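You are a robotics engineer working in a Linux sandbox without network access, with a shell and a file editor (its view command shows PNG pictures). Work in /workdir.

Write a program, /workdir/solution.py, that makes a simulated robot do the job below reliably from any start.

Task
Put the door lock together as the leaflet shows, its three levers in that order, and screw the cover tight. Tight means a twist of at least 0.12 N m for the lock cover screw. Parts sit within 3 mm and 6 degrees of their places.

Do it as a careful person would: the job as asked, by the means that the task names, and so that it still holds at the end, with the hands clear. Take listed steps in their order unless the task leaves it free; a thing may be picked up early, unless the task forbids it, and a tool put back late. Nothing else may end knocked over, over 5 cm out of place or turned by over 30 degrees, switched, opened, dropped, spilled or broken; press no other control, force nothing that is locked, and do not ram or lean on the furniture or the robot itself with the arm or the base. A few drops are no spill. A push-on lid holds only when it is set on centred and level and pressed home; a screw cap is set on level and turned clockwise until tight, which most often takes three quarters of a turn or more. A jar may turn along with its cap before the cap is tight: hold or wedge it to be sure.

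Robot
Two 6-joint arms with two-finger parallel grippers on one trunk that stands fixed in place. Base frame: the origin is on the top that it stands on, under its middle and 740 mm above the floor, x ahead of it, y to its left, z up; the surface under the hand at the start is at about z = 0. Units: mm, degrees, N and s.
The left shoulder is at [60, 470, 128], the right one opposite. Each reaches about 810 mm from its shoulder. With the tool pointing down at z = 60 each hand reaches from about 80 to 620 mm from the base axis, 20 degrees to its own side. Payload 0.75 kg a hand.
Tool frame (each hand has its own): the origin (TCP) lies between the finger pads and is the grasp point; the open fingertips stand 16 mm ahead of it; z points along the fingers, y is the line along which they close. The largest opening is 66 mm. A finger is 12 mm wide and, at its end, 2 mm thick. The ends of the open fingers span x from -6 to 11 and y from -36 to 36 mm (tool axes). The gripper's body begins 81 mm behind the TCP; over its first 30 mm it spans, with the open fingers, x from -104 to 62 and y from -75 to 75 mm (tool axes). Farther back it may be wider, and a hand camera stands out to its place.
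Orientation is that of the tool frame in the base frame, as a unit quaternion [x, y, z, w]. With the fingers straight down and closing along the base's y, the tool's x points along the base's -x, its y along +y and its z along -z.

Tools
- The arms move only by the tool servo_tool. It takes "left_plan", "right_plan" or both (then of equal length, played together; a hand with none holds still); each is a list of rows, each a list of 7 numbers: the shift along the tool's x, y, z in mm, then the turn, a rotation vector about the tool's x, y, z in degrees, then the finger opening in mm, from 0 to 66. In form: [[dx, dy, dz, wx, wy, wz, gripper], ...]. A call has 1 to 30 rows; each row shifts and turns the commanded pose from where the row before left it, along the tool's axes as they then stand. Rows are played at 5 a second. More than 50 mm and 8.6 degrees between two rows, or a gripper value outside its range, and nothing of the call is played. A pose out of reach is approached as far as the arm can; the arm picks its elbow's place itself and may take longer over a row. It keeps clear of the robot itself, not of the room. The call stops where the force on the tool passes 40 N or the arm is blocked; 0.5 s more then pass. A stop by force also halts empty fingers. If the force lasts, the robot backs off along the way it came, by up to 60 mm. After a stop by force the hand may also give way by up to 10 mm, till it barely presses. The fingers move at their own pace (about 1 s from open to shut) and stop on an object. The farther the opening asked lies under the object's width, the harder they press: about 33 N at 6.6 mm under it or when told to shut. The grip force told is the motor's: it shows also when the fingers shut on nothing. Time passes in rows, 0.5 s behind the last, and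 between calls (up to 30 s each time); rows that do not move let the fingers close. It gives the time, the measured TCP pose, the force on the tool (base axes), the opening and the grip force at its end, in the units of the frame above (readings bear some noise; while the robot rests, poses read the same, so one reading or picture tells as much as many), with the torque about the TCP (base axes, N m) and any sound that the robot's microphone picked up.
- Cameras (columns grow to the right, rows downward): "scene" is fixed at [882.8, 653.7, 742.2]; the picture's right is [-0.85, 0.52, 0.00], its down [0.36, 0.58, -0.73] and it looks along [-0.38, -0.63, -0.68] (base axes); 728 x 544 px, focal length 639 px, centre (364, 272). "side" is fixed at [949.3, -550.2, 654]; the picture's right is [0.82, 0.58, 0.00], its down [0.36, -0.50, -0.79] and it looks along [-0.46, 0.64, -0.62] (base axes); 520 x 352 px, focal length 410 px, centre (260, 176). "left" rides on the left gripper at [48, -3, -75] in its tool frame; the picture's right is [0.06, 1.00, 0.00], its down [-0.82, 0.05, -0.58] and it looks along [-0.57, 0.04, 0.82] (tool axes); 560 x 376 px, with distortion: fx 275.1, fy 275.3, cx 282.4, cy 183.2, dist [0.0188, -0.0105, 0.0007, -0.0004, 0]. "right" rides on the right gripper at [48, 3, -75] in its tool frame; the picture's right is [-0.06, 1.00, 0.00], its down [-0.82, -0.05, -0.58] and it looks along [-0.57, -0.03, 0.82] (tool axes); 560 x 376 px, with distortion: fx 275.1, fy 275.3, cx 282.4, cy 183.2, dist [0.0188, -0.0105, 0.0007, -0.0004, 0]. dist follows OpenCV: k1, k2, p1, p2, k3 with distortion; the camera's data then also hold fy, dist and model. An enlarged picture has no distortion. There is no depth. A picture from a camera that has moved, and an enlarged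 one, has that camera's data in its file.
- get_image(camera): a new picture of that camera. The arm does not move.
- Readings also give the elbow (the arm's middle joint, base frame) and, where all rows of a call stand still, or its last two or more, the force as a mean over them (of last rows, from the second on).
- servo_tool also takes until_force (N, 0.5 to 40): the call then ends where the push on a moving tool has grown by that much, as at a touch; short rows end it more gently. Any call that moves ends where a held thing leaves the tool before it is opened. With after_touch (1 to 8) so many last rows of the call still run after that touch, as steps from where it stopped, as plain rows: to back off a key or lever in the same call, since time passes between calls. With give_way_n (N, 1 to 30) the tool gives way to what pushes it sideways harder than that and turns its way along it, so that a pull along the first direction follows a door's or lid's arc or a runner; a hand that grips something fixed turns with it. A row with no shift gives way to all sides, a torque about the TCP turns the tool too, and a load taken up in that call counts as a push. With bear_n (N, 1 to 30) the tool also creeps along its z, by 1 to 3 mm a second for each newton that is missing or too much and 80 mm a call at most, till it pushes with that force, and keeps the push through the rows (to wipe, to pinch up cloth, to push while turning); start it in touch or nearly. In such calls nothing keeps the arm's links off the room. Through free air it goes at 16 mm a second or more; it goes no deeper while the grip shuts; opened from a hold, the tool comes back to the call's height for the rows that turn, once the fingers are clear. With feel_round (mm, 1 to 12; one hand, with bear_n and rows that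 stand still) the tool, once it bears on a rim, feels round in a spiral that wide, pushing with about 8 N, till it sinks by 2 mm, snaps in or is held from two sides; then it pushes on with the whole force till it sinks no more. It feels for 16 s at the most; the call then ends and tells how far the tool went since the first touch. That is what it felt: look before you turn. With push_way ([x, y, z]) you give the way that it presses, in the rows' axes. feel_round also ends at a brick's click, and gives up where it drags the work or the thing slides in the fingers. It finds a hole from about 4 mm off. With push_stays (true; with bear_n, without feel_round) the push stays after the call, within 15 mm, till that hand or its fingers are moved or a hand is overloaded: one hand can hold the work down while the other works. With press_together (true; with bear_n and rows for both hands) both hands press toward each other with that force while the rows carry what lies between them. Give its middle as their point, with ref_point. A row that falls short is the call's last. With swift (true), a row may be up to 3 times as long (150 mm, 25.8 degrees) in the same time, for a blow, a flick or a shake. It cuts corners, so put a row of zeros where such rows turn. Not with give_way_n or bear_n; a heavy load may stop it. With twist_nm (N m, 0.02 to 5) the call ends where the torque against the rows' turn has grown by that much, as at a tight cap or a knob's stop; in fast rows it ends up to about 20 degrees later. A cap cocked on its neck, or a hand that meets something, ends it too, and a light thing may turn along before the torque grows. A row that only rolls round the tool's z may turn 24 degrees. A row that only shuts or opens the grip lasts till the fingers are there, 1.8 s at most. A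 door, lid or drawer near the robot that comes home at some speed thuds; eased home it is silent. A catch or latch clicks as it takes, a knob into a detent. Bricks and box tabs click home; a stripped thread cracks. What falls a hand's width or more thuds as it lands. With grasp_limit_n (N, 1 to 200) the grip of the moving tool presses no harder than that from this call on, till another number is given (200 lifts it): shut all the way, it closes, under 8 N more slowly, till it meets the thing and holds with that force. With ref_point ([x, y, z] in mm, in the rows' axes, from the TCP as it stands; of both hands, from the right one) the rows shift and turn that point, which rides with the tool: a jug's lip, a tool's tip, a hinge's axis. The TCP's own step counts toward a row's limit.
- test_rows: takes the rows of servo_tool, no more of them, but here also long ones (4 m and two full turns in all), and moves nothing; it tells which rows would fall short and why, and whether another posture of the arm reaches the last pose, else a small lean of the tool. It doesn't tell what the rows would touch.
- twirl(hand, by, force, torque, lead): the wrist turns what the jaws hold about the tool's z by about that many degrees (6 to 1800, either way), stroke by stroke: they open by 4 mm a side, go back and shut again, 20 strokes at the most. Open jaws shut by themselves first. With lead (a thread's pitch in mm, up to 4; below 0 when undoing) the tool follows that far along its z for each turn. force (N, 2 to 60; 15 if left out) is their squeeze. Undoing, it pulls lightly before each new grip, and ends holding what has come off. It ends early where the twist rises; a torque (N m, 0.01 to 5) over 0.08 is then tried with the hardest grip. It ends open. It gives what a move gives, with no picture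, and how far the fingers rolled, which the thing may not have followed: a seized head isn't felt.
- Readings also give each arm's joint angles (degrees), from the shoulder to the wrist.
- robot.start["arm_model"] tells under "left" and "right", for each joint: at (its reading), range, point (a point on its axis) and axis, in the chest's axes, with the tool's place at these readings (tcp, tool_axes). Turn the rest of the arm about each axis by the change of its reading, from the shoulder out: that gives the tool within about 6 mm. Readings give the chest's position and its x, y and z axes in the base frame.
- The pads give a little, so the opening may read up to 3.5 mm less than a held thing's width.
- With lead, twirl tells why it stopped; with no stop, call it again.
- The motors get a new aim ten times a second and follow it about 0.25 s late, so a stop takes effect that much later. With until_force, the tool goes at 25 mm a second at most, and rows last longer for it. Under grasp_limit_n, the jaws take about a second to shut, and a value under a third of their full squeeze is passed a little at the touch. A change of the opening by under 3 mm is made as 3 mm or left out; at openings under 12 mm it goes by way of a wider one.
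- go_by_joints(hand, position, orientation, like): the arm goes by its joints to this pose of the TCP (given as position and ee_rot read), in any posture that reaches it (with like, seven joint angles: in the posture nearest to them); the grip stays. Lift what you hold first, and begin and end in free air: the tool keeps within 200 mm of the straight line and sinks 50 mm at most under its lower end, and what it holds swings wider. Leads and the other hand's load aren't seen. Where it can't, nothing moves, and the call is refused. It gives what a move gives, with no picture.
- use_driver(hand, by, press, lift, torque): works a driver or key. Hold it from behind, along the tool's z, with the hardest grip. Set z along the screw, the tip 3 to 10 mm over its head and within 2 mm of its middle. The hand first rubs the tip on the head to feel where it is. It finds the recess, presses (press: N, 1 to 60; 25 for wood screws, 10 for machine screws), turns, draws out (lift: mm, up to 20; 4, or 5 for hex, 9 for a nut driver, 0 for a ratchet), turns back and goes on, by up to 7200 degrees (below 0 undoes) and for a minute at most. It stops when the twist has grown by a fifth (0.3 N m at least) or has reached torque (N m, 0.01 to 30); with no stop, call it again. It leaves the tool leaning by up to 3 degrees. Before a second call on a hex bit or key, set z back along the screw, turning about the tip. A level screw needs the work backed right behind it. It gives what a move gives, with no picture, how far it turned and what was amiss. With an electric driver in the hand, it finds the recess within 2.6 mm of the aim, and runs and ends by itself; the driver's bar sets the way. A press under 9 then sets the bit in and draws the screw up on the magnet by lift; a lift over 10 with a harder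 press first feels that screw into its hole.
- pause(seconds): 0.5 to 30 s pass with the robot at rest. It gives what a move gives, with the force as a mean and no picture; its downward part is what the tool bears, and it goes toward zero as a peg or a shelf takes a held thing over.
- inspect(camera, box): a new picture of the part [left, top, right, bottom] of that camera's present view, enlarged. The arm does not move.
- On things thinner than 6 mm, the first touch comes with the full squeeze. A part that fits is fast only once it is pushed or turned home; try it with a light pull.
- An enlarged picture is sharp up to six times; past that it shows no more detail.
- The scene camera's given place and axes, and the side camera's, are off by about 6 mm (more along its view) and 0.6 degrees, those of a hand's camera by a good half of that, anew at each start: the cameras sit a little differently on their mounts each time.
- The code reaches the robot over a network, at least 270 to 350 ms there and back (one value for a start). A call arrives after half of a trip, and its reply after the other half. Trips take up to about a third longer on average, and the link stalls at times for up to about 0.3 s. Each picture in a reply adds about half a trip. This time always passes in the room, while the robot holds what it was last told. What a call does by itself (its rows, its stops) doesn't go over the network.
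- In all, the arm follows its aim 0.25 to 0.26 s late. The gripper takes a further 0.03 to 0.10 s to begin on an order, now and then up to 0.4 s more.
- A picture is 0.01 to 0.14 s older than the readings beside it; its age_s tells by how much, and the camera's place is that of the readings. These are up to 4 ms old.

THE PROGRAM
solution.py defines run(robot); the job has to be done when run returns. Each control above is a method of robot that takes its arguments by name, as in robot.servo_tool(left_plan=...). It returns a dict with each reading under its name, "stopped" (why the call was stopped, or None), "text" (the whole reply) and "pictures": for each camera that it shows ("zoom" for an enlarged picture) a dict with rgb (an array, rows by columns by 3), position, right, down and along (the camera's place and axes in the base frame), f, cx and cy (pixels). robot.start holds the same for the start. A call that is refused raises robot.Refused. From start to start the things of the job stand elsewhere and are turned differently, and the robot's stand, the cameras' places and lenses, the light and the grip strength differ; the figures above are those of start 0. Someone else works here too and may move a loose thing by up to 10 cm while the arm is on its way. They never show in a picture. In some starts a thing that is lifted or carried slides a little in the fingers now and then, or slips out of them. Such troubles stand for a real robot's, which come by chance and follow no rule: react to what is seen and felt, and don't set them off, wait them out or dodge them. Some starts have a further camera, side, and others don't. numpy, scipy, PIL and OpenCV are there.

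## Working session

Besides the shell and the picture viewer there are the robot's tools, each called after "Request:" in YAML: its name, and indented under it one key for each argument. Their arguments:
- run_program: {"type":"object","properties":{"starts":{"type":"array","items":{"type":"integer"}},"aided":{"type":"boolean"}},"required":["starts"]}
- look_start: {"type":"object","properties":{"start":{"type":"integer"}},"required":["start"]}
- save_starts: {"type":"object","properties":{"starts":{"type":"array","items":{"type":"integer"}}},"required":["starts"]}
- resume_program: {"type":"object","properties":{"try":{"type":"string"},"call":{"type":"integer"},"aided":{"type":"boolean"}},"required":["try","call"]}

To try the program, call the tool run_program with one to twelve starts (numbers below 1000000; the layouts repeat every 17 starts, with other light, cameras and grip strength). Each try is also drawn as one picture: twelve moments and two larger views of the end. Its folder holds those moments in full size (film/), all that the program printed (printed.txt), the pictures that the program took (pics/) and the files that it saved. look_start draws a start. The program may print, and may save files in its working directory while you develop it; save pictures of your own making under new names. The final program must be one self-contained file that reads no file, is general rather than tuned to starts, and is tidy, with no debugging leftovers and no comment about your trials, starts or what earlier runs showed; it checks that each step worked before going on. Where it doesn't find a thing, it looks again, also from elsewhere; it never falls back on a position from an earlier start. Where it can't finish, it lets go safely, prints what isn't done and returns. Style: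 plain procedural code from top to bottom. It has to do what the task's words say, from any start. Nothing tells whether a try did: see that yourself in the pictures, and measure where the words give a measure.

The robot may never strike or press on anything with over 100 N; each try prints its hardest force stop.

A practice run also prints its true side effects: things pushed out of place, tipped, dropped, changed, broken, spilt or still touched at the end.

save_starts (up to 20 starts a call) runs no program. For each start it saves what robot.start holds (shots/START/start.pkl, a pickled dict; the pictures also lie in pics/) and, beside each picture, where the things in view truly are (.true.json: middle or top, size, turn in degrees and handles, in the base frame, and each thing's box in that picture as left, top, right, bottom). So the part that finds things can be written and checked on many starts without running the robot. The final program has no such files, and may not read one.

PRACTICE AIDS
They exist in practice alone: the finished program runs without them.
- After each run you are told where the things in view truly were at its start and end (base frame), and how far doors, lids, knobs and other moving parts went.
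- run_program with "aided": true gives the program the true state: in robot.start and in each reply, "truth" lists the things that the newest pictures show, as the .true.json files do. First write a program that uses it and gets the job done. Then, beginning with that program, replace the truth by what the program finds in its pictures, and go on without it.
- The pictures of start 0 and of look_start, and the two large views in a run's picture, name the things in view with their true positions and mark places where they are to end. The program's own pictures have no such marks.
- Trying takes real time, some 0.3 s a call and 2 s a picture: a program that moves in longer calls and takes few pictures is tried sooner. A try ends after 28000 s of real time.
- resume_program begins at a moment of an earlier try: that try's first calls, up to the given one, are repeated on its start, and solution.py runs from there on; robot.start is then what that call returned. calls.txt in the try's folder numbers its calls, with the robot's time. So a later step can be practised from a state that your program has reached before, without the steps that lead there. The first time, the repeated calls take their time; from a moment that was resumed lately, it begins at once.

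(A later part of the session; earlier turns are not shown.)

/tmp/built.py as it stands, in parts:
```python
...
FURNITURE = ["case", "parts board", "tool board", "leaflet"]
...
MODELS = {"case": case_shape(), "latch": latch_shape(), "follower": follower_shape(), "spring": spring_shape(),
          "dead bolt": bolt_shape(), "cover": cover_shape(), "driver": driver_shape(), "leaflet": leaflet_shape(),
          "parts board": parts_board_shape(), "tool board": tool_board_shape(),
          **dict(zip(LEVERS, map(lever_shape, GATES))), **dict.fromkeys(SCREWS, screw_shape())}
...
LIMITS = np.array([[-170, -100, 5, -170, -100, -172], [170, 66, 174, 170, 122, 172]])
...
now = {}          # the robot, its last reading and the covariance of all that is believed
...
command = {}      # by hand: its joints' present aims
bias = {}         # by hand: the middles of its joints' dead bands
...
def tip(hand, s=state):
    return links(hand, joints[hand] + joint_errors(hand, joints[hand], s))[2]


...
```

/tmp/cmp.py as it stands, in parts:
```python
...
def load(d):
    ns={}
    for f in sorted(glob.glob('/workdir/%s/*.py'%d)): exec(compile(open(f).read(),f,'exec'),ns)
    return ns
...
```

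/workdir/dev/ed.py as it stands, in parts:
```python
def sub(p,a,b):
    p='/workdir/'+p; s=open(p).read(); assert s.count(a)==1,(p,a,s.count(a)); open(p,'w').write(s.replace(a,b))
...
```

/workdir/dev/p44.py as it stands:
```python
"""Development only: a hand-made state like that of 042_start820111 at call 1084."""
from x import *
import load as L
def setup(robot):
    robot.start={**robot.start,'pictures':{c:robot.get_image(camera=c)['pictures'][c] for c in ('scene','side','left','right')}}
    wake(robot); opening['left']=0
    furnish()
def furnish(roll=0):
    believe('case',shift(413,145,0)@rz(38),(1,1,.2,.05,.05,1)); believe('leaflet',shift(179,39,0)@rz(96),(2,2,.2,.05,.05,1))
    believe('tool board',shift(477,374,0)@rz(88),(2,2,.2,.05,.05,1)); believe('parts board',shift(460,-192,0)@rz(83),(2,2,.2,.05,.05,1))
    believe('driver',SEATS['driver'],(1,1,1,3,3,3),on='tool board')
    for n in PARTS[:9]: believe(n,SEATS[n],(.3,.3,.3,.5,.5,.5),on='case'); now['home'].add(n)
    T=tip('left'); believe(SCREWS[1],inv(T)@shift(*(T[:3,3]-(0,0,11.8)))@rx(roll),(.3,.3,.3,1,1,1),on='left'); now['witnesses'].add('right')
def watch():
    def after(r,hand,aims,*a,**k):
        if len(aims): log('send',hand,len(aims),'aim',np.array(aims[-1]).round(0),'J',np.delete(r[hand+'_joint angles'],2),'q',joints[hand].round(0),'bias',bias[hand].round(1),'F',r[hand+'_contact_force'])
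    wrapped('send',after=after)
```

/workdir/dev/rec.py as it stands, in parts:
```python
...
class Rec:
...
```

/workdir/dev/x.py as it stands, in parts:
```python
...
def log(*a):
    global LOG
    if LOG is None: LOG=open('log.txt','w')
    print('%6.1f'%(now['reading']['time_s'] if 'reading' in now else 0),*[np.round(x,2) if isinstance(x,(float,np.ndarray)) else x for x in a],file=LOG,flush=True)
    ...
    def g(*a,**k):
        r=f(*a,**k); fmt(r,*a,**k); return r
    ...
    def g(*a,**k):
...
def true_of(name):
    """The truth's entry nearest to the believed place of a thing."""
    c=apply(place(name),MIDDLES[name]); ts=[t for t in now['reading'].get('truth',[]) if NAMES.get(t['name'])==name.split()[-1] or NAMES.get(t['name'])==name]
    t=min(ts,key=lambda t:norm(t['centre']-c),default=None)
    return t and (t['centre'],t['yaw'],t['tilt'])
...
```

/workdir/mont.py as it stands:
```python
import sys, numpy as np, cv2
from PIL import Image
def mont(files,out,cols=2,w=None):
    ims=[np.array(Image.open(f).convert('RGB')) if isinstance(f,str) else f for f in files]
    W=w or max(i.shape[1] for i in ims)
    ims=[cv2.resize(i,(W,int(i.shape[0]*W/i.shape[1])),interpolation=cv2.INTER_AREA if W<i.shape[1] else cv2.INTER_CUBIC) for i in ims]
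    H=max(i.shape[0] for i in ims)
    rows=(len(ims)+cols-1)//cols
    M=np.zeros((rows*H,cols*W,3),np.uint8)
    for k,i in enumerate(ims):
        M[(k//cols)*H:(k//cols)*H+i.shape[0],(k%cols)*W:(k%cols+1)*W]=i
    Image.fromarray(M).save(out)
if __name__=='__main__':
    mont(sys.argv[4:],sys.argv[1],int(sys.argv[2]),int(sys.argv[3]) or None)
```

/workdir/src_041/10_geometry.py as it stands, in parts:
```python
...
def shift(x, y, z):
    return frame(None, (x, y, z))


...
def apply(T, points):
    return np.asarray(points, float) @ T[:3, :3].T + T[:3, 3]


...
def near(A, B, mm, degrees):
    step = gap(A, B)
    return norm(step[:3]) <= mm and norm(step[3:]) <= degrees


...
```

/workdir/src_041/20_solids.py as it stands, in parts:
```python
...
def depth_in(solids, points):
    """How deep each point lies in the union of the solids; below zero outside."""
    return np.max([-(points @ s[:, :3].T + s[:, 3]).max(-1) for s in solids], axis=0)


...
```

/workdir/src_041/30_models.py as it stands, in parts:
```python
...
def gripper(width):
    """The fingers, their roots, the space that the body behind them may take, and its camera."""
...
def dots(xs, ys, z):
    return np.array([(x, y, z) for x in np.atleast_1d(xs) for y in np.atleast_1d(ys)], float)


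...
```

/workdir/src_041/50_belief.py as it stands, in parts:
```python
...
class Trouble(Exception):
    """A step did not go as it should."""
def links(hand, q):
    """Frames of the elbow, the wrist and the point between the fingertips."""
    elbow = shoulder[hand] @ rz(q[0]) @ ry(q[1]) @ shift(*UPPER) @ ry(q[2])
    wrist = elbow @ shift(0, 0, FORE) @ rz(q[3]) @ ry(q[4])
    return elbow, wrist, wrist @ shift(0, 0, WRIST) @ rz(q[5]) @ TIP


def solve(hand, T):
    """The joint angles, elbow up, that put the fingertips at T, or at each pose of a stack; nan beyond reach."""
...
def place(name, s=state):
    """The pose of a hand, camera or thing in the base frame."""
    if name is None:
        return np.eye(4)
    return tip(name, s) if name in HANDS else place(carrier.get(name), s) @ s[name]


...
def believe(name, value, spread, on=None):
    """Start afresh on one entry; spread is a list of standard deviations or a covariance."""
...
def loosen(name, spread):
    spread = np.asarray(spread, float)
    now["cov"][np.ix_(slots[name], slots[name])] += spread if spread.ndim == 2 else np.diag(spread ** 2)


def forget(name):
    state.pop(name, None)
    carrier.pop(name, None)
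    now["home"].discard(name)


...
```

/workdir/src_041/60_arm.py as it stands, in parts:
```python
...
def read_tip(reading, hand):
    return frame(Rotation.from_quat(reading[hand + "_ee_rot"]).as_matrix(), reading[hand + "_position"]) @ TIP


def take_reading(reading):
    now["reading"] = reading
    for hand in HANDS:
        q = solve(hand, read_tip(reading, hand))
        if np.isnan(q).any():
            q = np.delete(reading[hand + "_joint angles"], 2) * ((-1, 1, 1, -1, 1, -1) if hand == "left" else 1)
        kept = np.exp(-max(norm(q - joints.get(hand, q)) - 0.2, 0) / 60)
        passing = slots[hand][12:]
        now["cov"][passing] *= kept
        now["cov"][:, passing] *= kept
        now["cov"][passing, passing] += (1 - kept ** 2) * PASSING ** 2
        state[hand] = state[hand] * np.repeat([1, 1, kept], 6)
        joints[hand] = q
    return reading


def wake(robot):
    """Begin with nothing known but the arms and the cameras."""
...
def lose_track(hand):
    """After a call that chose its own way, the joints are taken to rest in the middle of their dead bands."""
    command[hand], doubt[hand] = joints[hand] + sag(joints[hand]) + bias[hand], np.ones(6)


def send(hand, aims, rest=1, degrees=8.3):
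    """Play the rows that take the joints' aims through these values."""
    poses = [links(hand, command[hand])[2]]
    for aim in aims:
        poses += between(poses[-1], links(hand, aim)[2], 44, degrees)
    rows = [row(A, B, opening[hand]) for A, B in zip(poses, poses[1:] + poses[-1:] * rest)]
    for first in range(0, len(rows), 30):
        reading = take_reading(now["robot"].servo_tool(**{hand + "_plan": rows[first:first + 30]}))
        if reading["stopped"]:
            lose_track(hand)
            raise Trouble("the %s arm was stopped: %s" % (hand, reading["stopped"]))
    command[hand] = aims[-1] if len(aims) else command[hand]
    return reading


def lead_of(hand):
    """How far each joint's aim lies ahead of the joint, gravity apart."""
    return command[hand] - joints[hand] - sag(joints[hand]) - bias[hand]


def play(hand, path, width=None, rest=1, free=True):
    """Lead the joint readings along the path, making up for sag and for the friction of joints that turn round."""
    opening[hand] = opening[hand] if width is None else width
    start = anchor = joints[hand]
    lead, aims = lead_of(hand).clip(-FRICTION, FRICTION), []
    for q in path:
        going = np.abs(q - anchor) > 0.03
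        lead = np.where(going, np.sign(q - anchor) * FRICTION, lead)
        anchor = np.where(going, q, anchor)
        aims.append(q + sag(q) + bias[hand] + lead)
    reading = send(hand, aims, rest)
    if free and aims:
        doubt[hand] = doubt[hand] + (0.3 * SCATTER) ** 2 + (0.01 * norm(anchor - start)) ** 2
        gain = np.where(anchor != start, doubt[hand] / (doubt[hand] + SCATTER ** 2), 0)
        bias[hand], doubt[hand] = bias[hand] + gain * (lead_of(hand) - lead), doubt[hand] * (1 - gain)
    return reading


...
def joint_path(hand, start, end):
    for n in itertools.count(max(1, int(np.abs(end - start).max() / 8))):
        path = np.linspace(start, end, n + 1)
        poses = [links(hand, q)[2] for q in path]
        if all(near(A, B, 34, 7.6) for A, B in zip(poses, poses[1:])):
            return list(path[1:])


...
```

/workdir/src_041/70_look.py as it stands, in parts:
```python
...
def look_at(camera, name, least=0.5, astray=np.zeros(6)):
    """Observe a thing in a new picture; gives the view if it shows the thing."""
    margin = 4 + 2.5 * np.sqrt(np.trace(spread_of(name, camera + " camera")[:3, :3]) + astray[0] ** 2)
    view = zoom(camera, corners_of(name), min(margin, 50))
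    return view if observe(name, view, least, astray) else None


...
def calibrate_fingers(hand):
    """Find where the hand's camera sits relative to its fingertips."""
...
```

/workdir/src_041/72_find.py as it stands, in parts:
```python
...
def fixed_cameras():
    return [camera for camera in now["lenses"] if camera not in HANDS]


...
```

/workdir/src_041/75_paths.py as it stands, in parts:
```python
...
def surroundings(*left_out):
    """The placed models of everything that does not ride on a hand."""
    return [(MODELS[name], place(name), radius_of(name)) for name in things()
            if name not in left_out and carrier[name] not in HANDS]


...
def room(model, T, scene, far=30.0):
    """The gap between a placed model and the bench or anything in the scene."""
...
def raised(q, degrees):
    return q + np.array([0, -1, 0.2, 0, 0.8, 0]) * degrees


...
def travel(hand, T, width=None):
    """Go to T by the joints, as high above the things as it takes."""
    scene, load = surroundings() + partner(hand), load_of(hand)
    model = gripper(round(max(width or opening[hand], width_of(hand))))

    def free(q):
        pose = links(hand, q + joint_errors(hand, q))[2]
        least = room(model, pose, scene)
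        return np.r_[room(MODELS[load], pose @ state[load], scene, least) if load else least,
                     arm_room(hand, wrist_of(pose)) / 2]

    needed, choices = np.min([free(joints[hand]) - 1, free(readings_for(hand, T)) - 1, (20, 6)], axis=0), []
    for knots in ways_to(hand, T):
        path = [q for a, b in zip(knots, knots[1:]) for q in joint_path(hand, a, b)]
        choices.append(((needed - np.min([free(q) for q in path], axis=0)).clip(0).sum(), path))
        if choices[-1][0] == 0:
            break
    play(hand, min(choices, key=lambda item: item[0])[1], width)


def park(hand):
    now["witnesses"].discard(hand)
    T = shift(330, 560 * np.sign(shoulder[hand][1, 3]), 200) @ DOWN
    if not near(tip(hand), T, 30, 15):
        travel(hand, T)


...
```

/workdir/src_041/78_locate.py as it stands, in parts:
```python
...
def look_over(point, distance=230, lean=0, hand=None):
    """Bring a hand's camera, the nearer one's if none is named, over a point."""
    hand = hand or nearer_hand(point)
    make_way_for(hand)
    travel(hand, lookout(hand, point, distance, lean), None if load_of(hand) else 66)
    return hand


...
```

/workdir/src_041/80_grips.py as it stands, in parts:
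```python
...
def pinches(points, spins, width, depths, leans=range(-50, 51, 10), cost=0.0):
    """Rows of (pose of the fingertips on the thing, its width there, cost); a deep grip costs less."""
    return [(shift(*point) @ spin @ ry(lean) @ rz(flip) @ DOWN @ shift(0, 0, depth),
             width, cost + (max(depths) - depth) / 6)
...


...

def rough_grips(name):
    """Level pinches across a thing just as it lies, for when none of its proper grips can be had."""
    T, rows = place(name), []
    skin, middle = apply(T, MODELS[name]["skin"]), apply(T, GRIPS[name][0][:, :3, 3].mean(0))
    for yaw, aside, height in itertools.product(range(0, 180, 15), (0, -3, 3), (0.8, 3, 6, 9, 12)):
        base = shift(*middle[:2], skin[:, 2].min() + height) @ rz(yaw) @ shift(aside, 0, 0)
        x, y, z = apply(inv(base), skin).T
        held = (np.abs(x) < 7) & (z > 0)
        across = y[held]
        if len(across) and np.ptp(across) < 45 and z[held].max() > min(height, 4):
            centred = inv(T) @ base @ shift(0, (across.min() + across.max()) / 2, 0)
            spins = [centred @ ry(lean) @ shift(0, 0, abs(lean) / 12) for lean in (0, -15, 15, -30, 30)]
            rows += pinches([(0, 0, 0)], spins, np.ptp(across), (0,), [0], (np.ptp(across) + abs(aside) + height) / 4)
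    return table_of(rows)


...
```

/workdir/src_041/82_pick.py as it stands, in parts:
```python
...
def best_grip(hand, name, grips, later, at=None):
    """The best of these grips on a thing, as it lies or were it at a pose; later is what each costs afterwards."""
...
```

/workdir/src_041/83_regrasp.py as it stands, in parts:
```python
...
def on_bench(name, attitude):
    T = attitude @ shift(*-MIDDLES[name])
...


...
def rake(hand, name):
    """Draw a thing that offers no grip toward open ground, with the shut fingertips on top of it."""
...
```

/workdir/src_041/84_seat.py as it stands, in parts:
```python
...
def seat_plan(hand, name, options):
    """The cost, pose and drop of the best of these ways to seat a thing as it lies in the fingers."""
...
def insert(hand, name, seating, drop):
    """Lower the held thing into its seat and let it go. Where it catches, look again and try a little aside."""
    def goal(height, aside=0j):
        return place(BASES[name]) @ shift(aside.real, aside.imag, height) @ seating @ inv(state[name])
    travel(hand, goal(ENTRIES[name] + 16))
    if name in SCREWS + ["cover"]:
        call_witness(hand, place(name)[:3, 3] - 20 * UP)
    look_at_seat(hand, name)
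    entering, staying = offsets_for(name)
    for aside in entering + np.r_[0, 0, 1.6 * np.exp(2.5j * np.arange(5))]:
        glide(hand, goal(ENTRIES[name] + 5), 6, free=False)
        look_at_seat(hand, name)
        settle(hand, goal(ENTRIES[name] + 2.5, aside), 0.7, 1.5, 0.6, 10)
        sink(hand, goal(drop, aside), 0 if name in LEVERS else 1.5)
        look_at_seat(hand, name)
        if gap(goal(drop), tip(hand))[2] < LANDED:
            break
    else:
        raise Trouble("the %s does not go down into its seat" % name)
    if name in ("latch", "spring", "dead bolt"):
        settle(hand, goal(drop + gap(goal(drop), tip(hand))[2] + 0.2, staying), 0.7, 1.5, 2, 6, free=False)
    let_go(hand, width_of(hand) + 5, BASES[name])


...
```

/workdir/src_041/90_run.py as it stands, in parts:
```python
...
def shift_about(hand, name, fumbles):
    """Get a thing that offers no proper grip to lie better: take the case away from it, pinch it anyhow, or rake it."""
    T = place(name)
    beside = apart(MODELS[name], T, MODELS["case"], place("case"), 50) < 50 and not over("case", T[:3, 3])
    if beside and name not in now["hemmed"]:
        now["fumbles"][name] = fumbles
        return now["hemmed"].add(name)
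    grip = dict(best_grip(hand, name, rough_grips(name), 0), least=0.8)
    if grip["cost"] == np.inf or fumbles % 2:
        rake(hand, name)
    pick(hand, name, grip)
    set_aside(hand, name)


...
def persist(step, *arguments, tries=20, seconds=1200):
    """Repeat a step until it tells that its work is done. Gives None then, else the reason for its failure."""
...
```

```bash
cd /workdir; grep -n "def dots" -A4 src/20_solids.py; grep -n "def depth_in" -A8 src/20_solids.py; python - <<'E'
import sys; sys.path.insert(0,'dev')
from ed import *
sub('src/60_arm.py','''        q = solve(hand, read_tip(reading, hand))
        if np.isnan(q).any():
            q = np.delete(reading[hand + "_joint angles"], 2) * ((-1, 1, 1, -1, 1, -1) if hand == "left" else 1)
''','''        # The tool's pose tells the joints more finely than their own readings, but only in the usual posture.
        told = np.delete(reading[hand + "_joint angles"], 2) * ((-1, 1, 1, -1, 1, -1) if hand == "left" else 1)
        q = solve(hand, read_tip(reading, hand))
        q = q if np.abs(q - told).max() < 10 else told
''')
sub('src/60_arm.py','''    poses = [links(hand, command[hand])[2]]
''','''    poses, aims = [links(hand, command[hand])[2]], [aim.clip(*LIMITS) for aim in aims]
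''')
sub('src/60_arm.py','''    command[hand] = aims[-1] if len(aims) else command[hand]
''','''    command[hand] = aims[-1] if aims else command[hand]
''')
sub('src/60_arm.py','''def play(hand, path''','''def check_aims(hand):
    """In free air the joints lie close to their aims; if not, a move was cut short and the aims are reckoned anew."""
    if np.abs(lead_of(hand) + bias[hand]).max() > 2.5:
        bias[hand] = np.zeros(6)
        lose_track(hand)


def play(hand, path''')
sub('src/75_paths.py','''    return q + np.array([0, -1, 0.2, 0, 0.8, 0]) * degrees
''','''    return (q + np.array([0, -1, 0.2, 0, 0.8, 0]) * degrees).clip(*LIMITS)
''')
sub('src/75_paths.py','''    play(hand, min(choices, key=lambda item: item[0])[1], width)
''','''    check_aims(hand)
    play(hand, min(choices, key=lambda item: item[0])[1], width)
    check_aims(hand)
    if not near(tip(hand), T, 50, 10):
        raise Trouble("the %s hand does not get where it is sent" % hand)
''')
sub('src/84_seat.py','''            break
    else:
        raise Trouble("the %s does not go down into its seat" % name)
''','''            break
        if seat_plan(hand, name, seating[None])[0] == np.inf:
            raise Trouble("the %s has turned too far in the fingers" % name)
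    else:
        raise Trouble("the %s does not go down into its seat" % name)
''')
sub('src/80_grips.py','''            rows += pinches([(0, 0, 0)], spins, np.ptp(across), (0,), [0], (np.ptp(across) + abs(aside) + height) / 4)
''','''            cost = np.inf if pegged(base, across) else (np.ptp(across) + abs(aside) + height) / 4
            rows += pinches([(0, 0, 0)], spins, np.ptp(across), (0,), [0], cost)
''')
sub('src/80_grips.py','''def rough_grips(name):''','''def pegged(T, across):
    """Whether fingers that shut over this stretch of the y axis of T would take hold of a peg of a board as well."""
    points = apply(T, dots((-10, -5, 0, 5, 10), np.linspace(across.min(), across.max(), 12), 2))
    return any(depth_in(MODELS[board]["solids"], apply(inv(place(board)), points)).max() > 0
               for board in FURNITURE[1:3] if board in state)


def rough_grips(name):''')
sub('src/90_run.py','''    if grip["cost"] == np.inf or fumbles % 2:
        rake(hand, name)
''','''    if grip["cost"] == np.inf or fumbles % 2:
        now["fumbles"][name] = 0
        rake(hand, name)
''')
E
grep -n "send(" src/*.py; grep -n "FURNITURE =" src/*.py; python dev/build.py /tmp/sol.py | grep -v Trouble
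```

```text
35:def depth_in(solids, points):
36-    """How deep each point lies in the union of the solids; below zero outside."""
37-    return np.max([-(points @ s[:, :3].T + s[:, 3]).max(-1) for s in solids], axis=0)
38-
39-
40-def shape(bodies, rims=(), spacing=1.5):
41-    """Solids, and samples along every edge that can show in a picture."""
42-    corners = np.vstack(list(bodies) + [points for points, _ in rims])
43-    lines, base = [], 0
src/60_arm.py:75:def send(hand, aims, rest=1, degrees=8.3):
src/60_arm.py:112:    reading = send(hand, aims, rest)
src/60_arm.py:153:    send(hand, [joints[hand] + sag(joints[hand]) + bias[hand]])
src/88_drive.py:38:    send(hand, [command[hand] + (0, 0, 0, 0, 0, degrees * k / 14) for k in range(1, 15)], degrees=23)
src/88_drive.py:117:        twists.append(-tip(hand)[:3, 2] @ send(hand, [solve(hand, aim)])[hand + "_wrist_torque"])
src/30_models.py:160:FURNITURE = ["case", "parts board", "tool board", "leaflet"]
unused ['run']
twice []
2719 lines; over 120: 0 over 130: 0 max 120
```

```bash
cd /workdir; cat > /tmp/t.py <<'E'
import sys; sys.path.insert(0,'/workdir/dev')
from load import *
import load as L, pickle, time
s=pickle.load(open('/workdir/shots/0/start.pkl','rb'))
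class R: pass
r=R(); r.start=s; wake(r)
B=shift(474,-224,0)@rz(90); believe('parts board',B,(1,1,1,1,1,1))
rng=np.random.default_rng(0); n=0; real=L.pegged; out=[]
while n<14:
    name=['blued lever','spring',SCREWS[0]][n%3 if n>7 else 0]
    T=B@shift(rng.uniform(-80,0),rng.uniform(-110,50),9.05)@rz(rng.uniform(0,360))@on_bench(name,rx(76 if name in SCREWS else 0))
    sk=apply(inv(B)@T,MODELS[name]['skin']); d=depth_in(MODELS['parts board']['solids'][1:],sk+(0,0,.5)).max()
    if not -2<d<0: continue
    n+=1; believe(name,T,(1,1,1,1,1,1)); row=[name,'proper %.1f'%best_grip('right',name,GRIPS[name],0)['cost']]
    for f in (lambda *a: False,real):
        L.pegged=f; t=time.time(); g=best_grip('right',name,rough_grips(name),0)
        if g['cost']<np.inf:
            sweep=min(room(gripper(w),T@g['pose'],surroundings(name),5) for w in range(int(g['width']),1,-2))
            row.append('cost %.1f w %.0f sweep %.1f t %.1f'%(g['cost'],g['width'],sweep,time.time()-t))
        else: row.append('none')
    print(row); forget(name)
E
cd /tmp; python t.py; cd /workdir; cat > solution.py <<'E'
import sys,os; sys.path.insert(0,'/workdir/dev')
from p44 import *
def run(robot):
    robot=rec.Rec(robot); setup(robot); watch(); send0=L.send
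    ways=L.ways_to
    L.ways_to=lambda h,T: list(ways(h,T))[5:6]
    log('A',persist(lambda: True,tries=3),true_of(SCREWS[1])); L.ways_to=ways
    log('B: beyond the limit'); keep=L.LIMITS
    for q in ([0,-10,100,0,140,0],[0,-10,100,20,90,195]):
        L.LIMITS=keep*2
        try: play('left',joint_path('left',joints['left'],np.array(q,float)),66,free=False)
        except Trouble as e: log('T',e)
        L.LIMITS=keep
        log('B',persist(withdraw,tries=4),tip('left')[:3,3])
    log('C: wrist turned over')
    for q in ([0,-10,100,0,-40,0],[0,-10,100,150,-60,-150]):
        try:
            play('left',joint_path('left',joints['left'],np.array([0,-10,100,0,30,0.])),66)
            play('left',joint_path('left',joints['left'],np.array([0,-10,100,0,-40,0.])),66,free=False)
            play('left',joint_path('left',joints['left'],np.array(q,float)),66,free=False)
        except Trouble as e: log('T',e)
        log('C',persist(withdraw,tries=4),tip('left')[:3,3])
    for h in HANDS:
        park(h); calibrate_fingers(h)
    for n in FURNITURE: loosen(n,(1,1,0,0,0,1))
    for cam in fixed_cameras():
        for n in FURNITURE[:3]: look_at(cam,n,.4)
    for h in HANDS: any(look_at(look_over(place("case")[:3, 3] + 20 * UP, 250, lean, h), "case", 0.48) for lean in (0, 25, 45))
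    believe(SCREWS[0],shift(0,0,-4.8)@SEATS[SCREWS[0]],(.3,.3,.3,.5,.5,.5),on='case')
    for k,(title,step,*arguments) in enumerate(STEPS):
        if k>=10: log('====',title); log('RESULT',persist(step,*arguments))
    log('END',persist(withdraw,tries=4))
E
```

```text
['blued lever', 'proper inf', 'cost 9.8 w 32 sweep 0.8 t 0.6', 'none']
['blued lever', 'proper 1.8', 'cost 5.9 w 22 sweep 0.9 t 0.1', 'cost 5.9 w 22 sweep 0.9 t 0.0']
['blued lever', 'proper 1.8', 'cost 6.0 w 22 sweep 0.9 t 0.2', 'cost 6.0 w 22 sweep 0.9 t 0.1']
['blued lever', 'proper 1.8', 'cost 5.7 w 21 sweep 0.9 t 0.1', 'cost 5.7 w 21 sweep 0.9 t 0.0']
['blued lever', 'proper 1.8', 'cost 5.7 w 21 sweep 0.9 t 0.0', 'cost 5.7 w 21 sweep 0.9 t 0.0']
['blued lever', 'proper 2.0', 'cost 5.8 w 21 sweep 0.9 t 0.1', 'cost 5.8 w 21 sweep 0.9 t 0.0']
['blued lever', 'proper 4.2', 'cost 8.5 w 27 sweep 0.8 t 0.3', 'cost 9.8 w 34 sweep 0.9 t 0.2']
['blued lever', 'proper 2.3', 'cost 6.8 w 20 sweep 0.8 t 0.3', 'cost 6.8 w 20 sweep 0.8 t 0.2']
['first screw', 'proper 0.1', 'cost 2.9 w 9 sweep 0.8 t 0.1', 'cost 2.9 w 9 sweep 0.8 t 0.1']
['blued lever', 'proper 6.1', 'cost 7.9 w 26 sweep 0.8 t 0.4', 'cost 7.9 w 26 sweep 0.8 t 0.4']
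['spring', 'proper inf', 'cost 6.3 w 20 sweep -1.4 t 0.1', 'cost 8.7 w 29 sweep 0.9 t 0.1']
['first screw', 'proper inf', 'cost 3.1 w 10 sweep 0.8 t 0.1', 'cost 4.3 w 12 sweep 0.9 t 0.3']
['blued lever', 'proper 1.8', 'cost 6.0 w 22 sweep 0.9 t 0.0', 'cost 6.0 w 22 sweep 0.9 t 0.1']
['spring', 'proper inf', 'cost 4.4 w 13 sweep 0.5 t 0.1', 'cost 4.8 w 11 sweep 2.1 t 0.1']
```

Request:
resume_program:
  try: "042_start820111"
  call: 1084
  aided: true

```text
start 820111: the program ran to its end; ended at 2042 s after 320 calls; force stops 0; side effects: none; picture: runs/045_start820111/film.png
truly, at the start (base frame, mm): rim lock case middle [506.0, 77.0, 25.0], turned 175.0 degrees; latch bolt middle [357.0, -243.0, 16.0], turned 89.0 degrees; latch spring middle [589.0, -177.0, 14.0], turned -76.0 degrees; spindle follower middle [472.0, -178.0, 17.0], turned 107.0 degrees; dead bolt middle [377.0, -82.0, 18.0], turned -153.0 degrees; brass lock lever middle [514.0, -251.0, 19.0], turned 83.0 degrees; blued lock lever middle [469.0, -245.0, 19.0], turned 83.0 degrees; copper lock lever middle [559.0, -256.0, 19.0], turned 83.0 degrees; lock cover middle [597.0, 352.0, 20.0], turned -50.0 degrees; lock leaflet middle [179.0, 39.0, 133.0], turned 96.0 degrees; short screwdriver middle [403.0, 433.0, 57.0], turned -87.0 degrees; lock cover board middle [476.0, 373.0, 23.0], turned 88.0 degrees; lock parts board middle [460.0, -192.0, 9.0], turned 83.0 degrees
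truly, at the end (base frame, mm): rim lock case middle [413.0, 147.0, 25.0], turned 39.0 degrees; lock cover middle [412.0, 147.0, 51.0], turned 39.0 degrees; lock cover screw middle [462.0, 171.0, 43.0], turned 112.0 degrees; short screwdriver middle [405.0, 432.0, 57.0], turned -82.0 degrees; lock cover board middle [477.0, 374.0, 23.0], turned 88.0 degrees; laser level middle [230.0, 920.0, 95.0], turned -90.0 degrees; lock parts board middle [460.0, -192.0, 9.0], turned 83.0 degrees
```

```bash
cd /workdir; awk '/====/{exit} {print}' runs/045*/log.txt | grep -vE 'observe|saw' | cut -c1-200; grep -E '====|RESULT|!!|DRIVE|REVIEW|END' runs/045*/log.txt | cut -c1-160
```

```text
1510.0 send left 1 aim [-55.  53.  46.  60. 104.  75.] J [ 54.8  54.6  46.7 -60.  104.3 -75.2] q [-55.  55.  47.  60. 104.  75.] bias [0. 0. 0. 0. 0. 0.] F [-4.6, 4.6, 1.2]
1510.0 put_plan second screw cost 3.38 [ 390.    623.71    2.47 -172.05   76.  ]
1510.0 PUT DOWN second screw [ 390.    623.71    2.47 -172.05   76.  ]
1523.9 send left 45 aim [ 17.   9. 114.  14.  55. -75.] J [-16.4  10.1 114.3 -15.8  55.9  76.2] q [ 16.  10. 115.  16.  56. -76.] bias [0. 0. 0. 0. 0. 0.] F [-1.0, -1.3, 0.7]
1525.7 send left 4 aim [ 17.  12. 117.  13.  50. -75.] J [-17.1  12.1 116.8 -15.4  51.4  76.5] q [ 17.  12. 117.  15.  51. -77.] bias [ 0.4 -0.3  0.7 -1.6 -0.6  1.3] F [1.0, 0.3, 1.7]
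1527.0 send left 1 aim [ 17.  12. 118.  13.  50. -75.] J [-17.1  12.5 116.9 -14.9  50.9  76. ] q [ 17.  12. 117.  15.  51. -76.] bias [ 0.3 -0.2  0.6 -1.9 -0.7  1.3] F [0.4, -0.8, 0.7]
1527.0   settle True calls 1 [ 1.35 -0.46 -0.44  0.1  -0.09 -0.04]
1528.5 send left 1 aim [ 17.  11. 117.  13.  50. -75.] J [-17.1  12.5 116.9 -14.9  51.2  76. ] q [ 17.  12. 117.  15.  51. -76.] bias [ 0.3 -0.2  0.6 -1.9 -0.7  1.3] F [1.7, -0.8, -1.9]
1532.5 send left 6 aim [ 17.   6. 113.  12.  58. -72.] J [-17.1   7.6 113.2 -13.5  59.2  73.7] q [ 17.   8. 113.  14.  59. -74.] bias [ 0.3 -0.2  0.6 -1.9 -0.7  1.3] F [0.3, 0.6, -2.4]
1532.5 A None ([387.0, 611.0, 4.0], 36.0, 75)
1532.5 B: beyond the limit
1536.1 send left 15 aim [  0. -11. 100.  -2. 140.   2.] J [ -3.   -6.5 102.4  -1.3 125.4  13.2] q [  3.  -7. 102.   1. 125. -13.] bias [ 0.3 -0.2  0.6 -1.9 -0.7  1.3] F [-0.6, 0.9, -1.7]
1538.7 send left 7 aim [ 18. -15. 107.  -0.  86.  19.] J [-17.6 -14.2 106.5   0.5  86.4 -18.8] q [ 18. -14. 107.  -1.  86.  19.] bias [0. 0. 0. 0. 0. 0.] F [3.6, 1.3, 2.3]
1544.4 send right 23 aim [-18. -15. 107.  -0.  87. -19.] J [-17.9 -13.7 106.9  -0.6  86.9 -18.3] q [-18. -14. 107.  -1.  87. -18.] bias [0. 0. 0. 0. 0. 0.] F [3.8, -0.7, 0.8]
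1544.4 B None [331.89 555.54 205.22]
1550.1 send left 26 aim [  0.  -9.  99.  21.  90. 195.] J [  -2.1   -9.8  100.4  -18.    89.7 -174.6] q [  2. -10. 100.  18.  90. 174.] bias [ 0.6  0.8  0.3  0.5  0.1 -0.6] F [-1.6, -0.1, -1.4]
1555.8 send left 23 aim [ 18. -15. 107.  -0.  86.  18.] J [-17.7 -13.2 106.3   0.   86.7 -19. ] q [ 18. -13. 106.  -0.  87.  19.] bias [0. 0. 0. 0. 0. 0.] F [3.8, 0.4, 0.2]
1555.8 B None [332.46 558.17 201.69]
1555.8 C: wrist turned over
1558.7 send left 9 aim [  0. -10.  99.   0.  29.  -1.] J [-0.3 -9.8 99.9  0.7 30.  -0.7] q [  0. -10. 100.  -1.  30.   1.] bias [ 0.5 -0.2  0.5  0.1 -0.1 -0.7] F [-2.7, 0.6, -1.6]
1562.3 send left 10 aim [ -0. -12.  99.   1. -41.  -2.] J [  0.4 -10.6  99.7  -2.1 -39.8   3.2] q [ -0. -11. 100.   2. -40.  -3.] bias [ 0.2 -0.3  0.4  0.8 -0.  -1.3] F [1.1, 0.4, -0.5]
1563.5 send left 1 aim [  0. -10. 100.   1. -41.  -1.] J [  0.2 -10.  100.1  -2.  -40.2   2.8] q [ -0. -10. 100.   2. -40.  -3.] bias [ 0.2 -0.3  0.4  0.8 -0.  -1.3] F [1.4, -0.9, 1.9]
1565.7 send left 18 aim [ 19. -15. 107.   1.  87.  17.] J [ -4.9 -11.6 102.2 -15.   -1.3  10.2] q [  5. -12. 102.  15.  -1. -10.] bias [ 0.2 -0.3  0.4  0.8 -0.  -1.3] F [5.1, 0.4, 1.1]
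1565.7 !! withdraw the left hand does not get where it is sent
1569.7 send left 13 aim [ 18. -15. 107.  -0.  87.  19.] J [-18.6 -14.1 107.8   0.   86.9 -18.5] q [ 19. -14. 108.  -0.  87.  18.] bias [0. 0. 0. 0. 0. 0.] F [2.2, -0.7, 0.5]
1569.7 C None [323.57 560.22 198.23]
1572.6 send left 9 aim [-1. -9. 98.  0. 29. -1.] J [-0.1 -9.4 99.4  0.3 30.2  0.2] q [ 0. -9. 99. -0. 30. -0.] bias [-0.5  0.7 -1.   0.1 -0.2 -0.3] F [-1.8, -0.5, -1.1]
1575.7 send left 10 aim [ -1. -11.  99.   0. -41.   0.] J [  0.3 -10.4 100.1  -0.1 -40.1  -0.6] q [ -0. -10. 100.   0. -40.   1.] bias [-0.6  0.2 -0.5  0.3 -0.3  0. ] F [3.4, 0.4, 1.8]
1580.9 send left 20 aim [  -0.  -10.   98.  150.  -61. -150.] J [   0.2   -9.9   99.9 -150.6  -61.3  150.1] q [  -0.  -10.  100.  151.  -61. -150.] bias [-0.6  0.2 -0.5  0.3 -0.3  0. ] F [-2.4, -0.4, 
1590.0 send left 34 aim [ 18. -14. 106.   0.  86.  19.] J [-18.  -13.8 107.1  -0.4  86.7 -18.6] q [ 18. -14. 107.   0.  87.  19.] bias [-0.6  0.2 -0.5  0.3 -0.3  0. ] F [2.7, -0.1, 0.7]
1590.0 C None [327.57 559.63 200.51]
1613.7 send left 15 aim [-43.  17.  75.  -0.  86.  -1.] J [42.9 17.1 77.2  0.7 85.4  0.8] q [-43.  17.  77.  -1.  85.  -1.] bias [-0.4  0.7 -0.9 -0.1 -0.4 -0.3] F [-3.1, 2.7, -0.8]
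1618.5 send left 15 aim [ 18. -14. 105.   2.  87.  17.] J [-18.3 -13.1 106.1  -2.4  87.8 -17.5] q [ 18. -13. 106.   2.  88.  17.] bias [-0.1  0.4 -1.1  0.6  0.3  0.4] F [2.1, 0.1, 0.7]
1624.9 send right 26 aim [60. 36. 51.  1. 66. -0.] J [59.8 36.3 53.7  0.7 65.7 -0.2] q [60. 36. 54.  1. 66. -0.] bias [-0.3  0.3 -0.1  0.5 -0.4  0.1] F [-3.8, -6.1, -1.3]
1565.7 !! withdraw the left hand does not get where it is sent
1624.9 ==== fitting the second screw
1706.6 REVIEW second screw True [ 0.61 -0.54  0.   -1.11 -1.12  0.32]
1864.1 REVIEW second screw True [ 0.01 -0.01 -4.63 -0.37  0.27  0.02]
1864.1 RESULT None
1864.1 ==== tightening the screws
1932.5 DRIVE first screw twist 0.29 [(-1, 1, 0.8, 0.0, 2.9), (3, 1, 0.7, 0.4, 0.5), (-5, 0, 0.5, 0.5, -0.8), (-3, 1, 0.9, 0.6, -1.8), (-8, 9, 1.0, 0.7, -2.2), (
1994.5 DRIVE second screw twist 0.33 [(-6, 1, -1.9, -1.6, 2.7), (3, 1, 0.7, 0.2, 3.4), (-1, -1, 0.3, 0.1, -0.1), (3, 1, 0.5, 0.1, -0.4), (1, 3, 0.6, 0.0, -0.5),
2033.0 REVIEW driver True [-0.2  -0.92  0.05 -0.39 -0.29  0.4 ]
2033.0 RESULT None
2033.0 ==== putting the driver back
2033.0 RESULT None
2041.5 END None
```

```bash
cd /workdir
rm -rf src_046; cp -r src src_046; python dev/build.py solution.py | grep -v Trouble; cp solution.py solution_046.py; python -c "
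import importlib.util as u
s=u.spec_from_file_location('s','solution.py'); m=u.module_from_spec(s); s.loader.exec_module(m); print(len(m.STEPS))
L=[0,1,4,6,7,8,9,13,15,2,14,5]; B=[1200,2600,9000,15000,28000,47000,83000,140000,260000,505000,730000,960000]
print([b+(l-b)%17 for b,l in zip(B,L)])"; ls runs/042_*/pics/000_side.png | wc -l
```

```text
unused ['run']
twice []
2719 lines; over 120: 0 over 130: 0 max 120
13
[1207, 2602, 9014, 15000, 28006, 47013, 83003, 140008, 260013, 505004, 730011, 960012]
12
```

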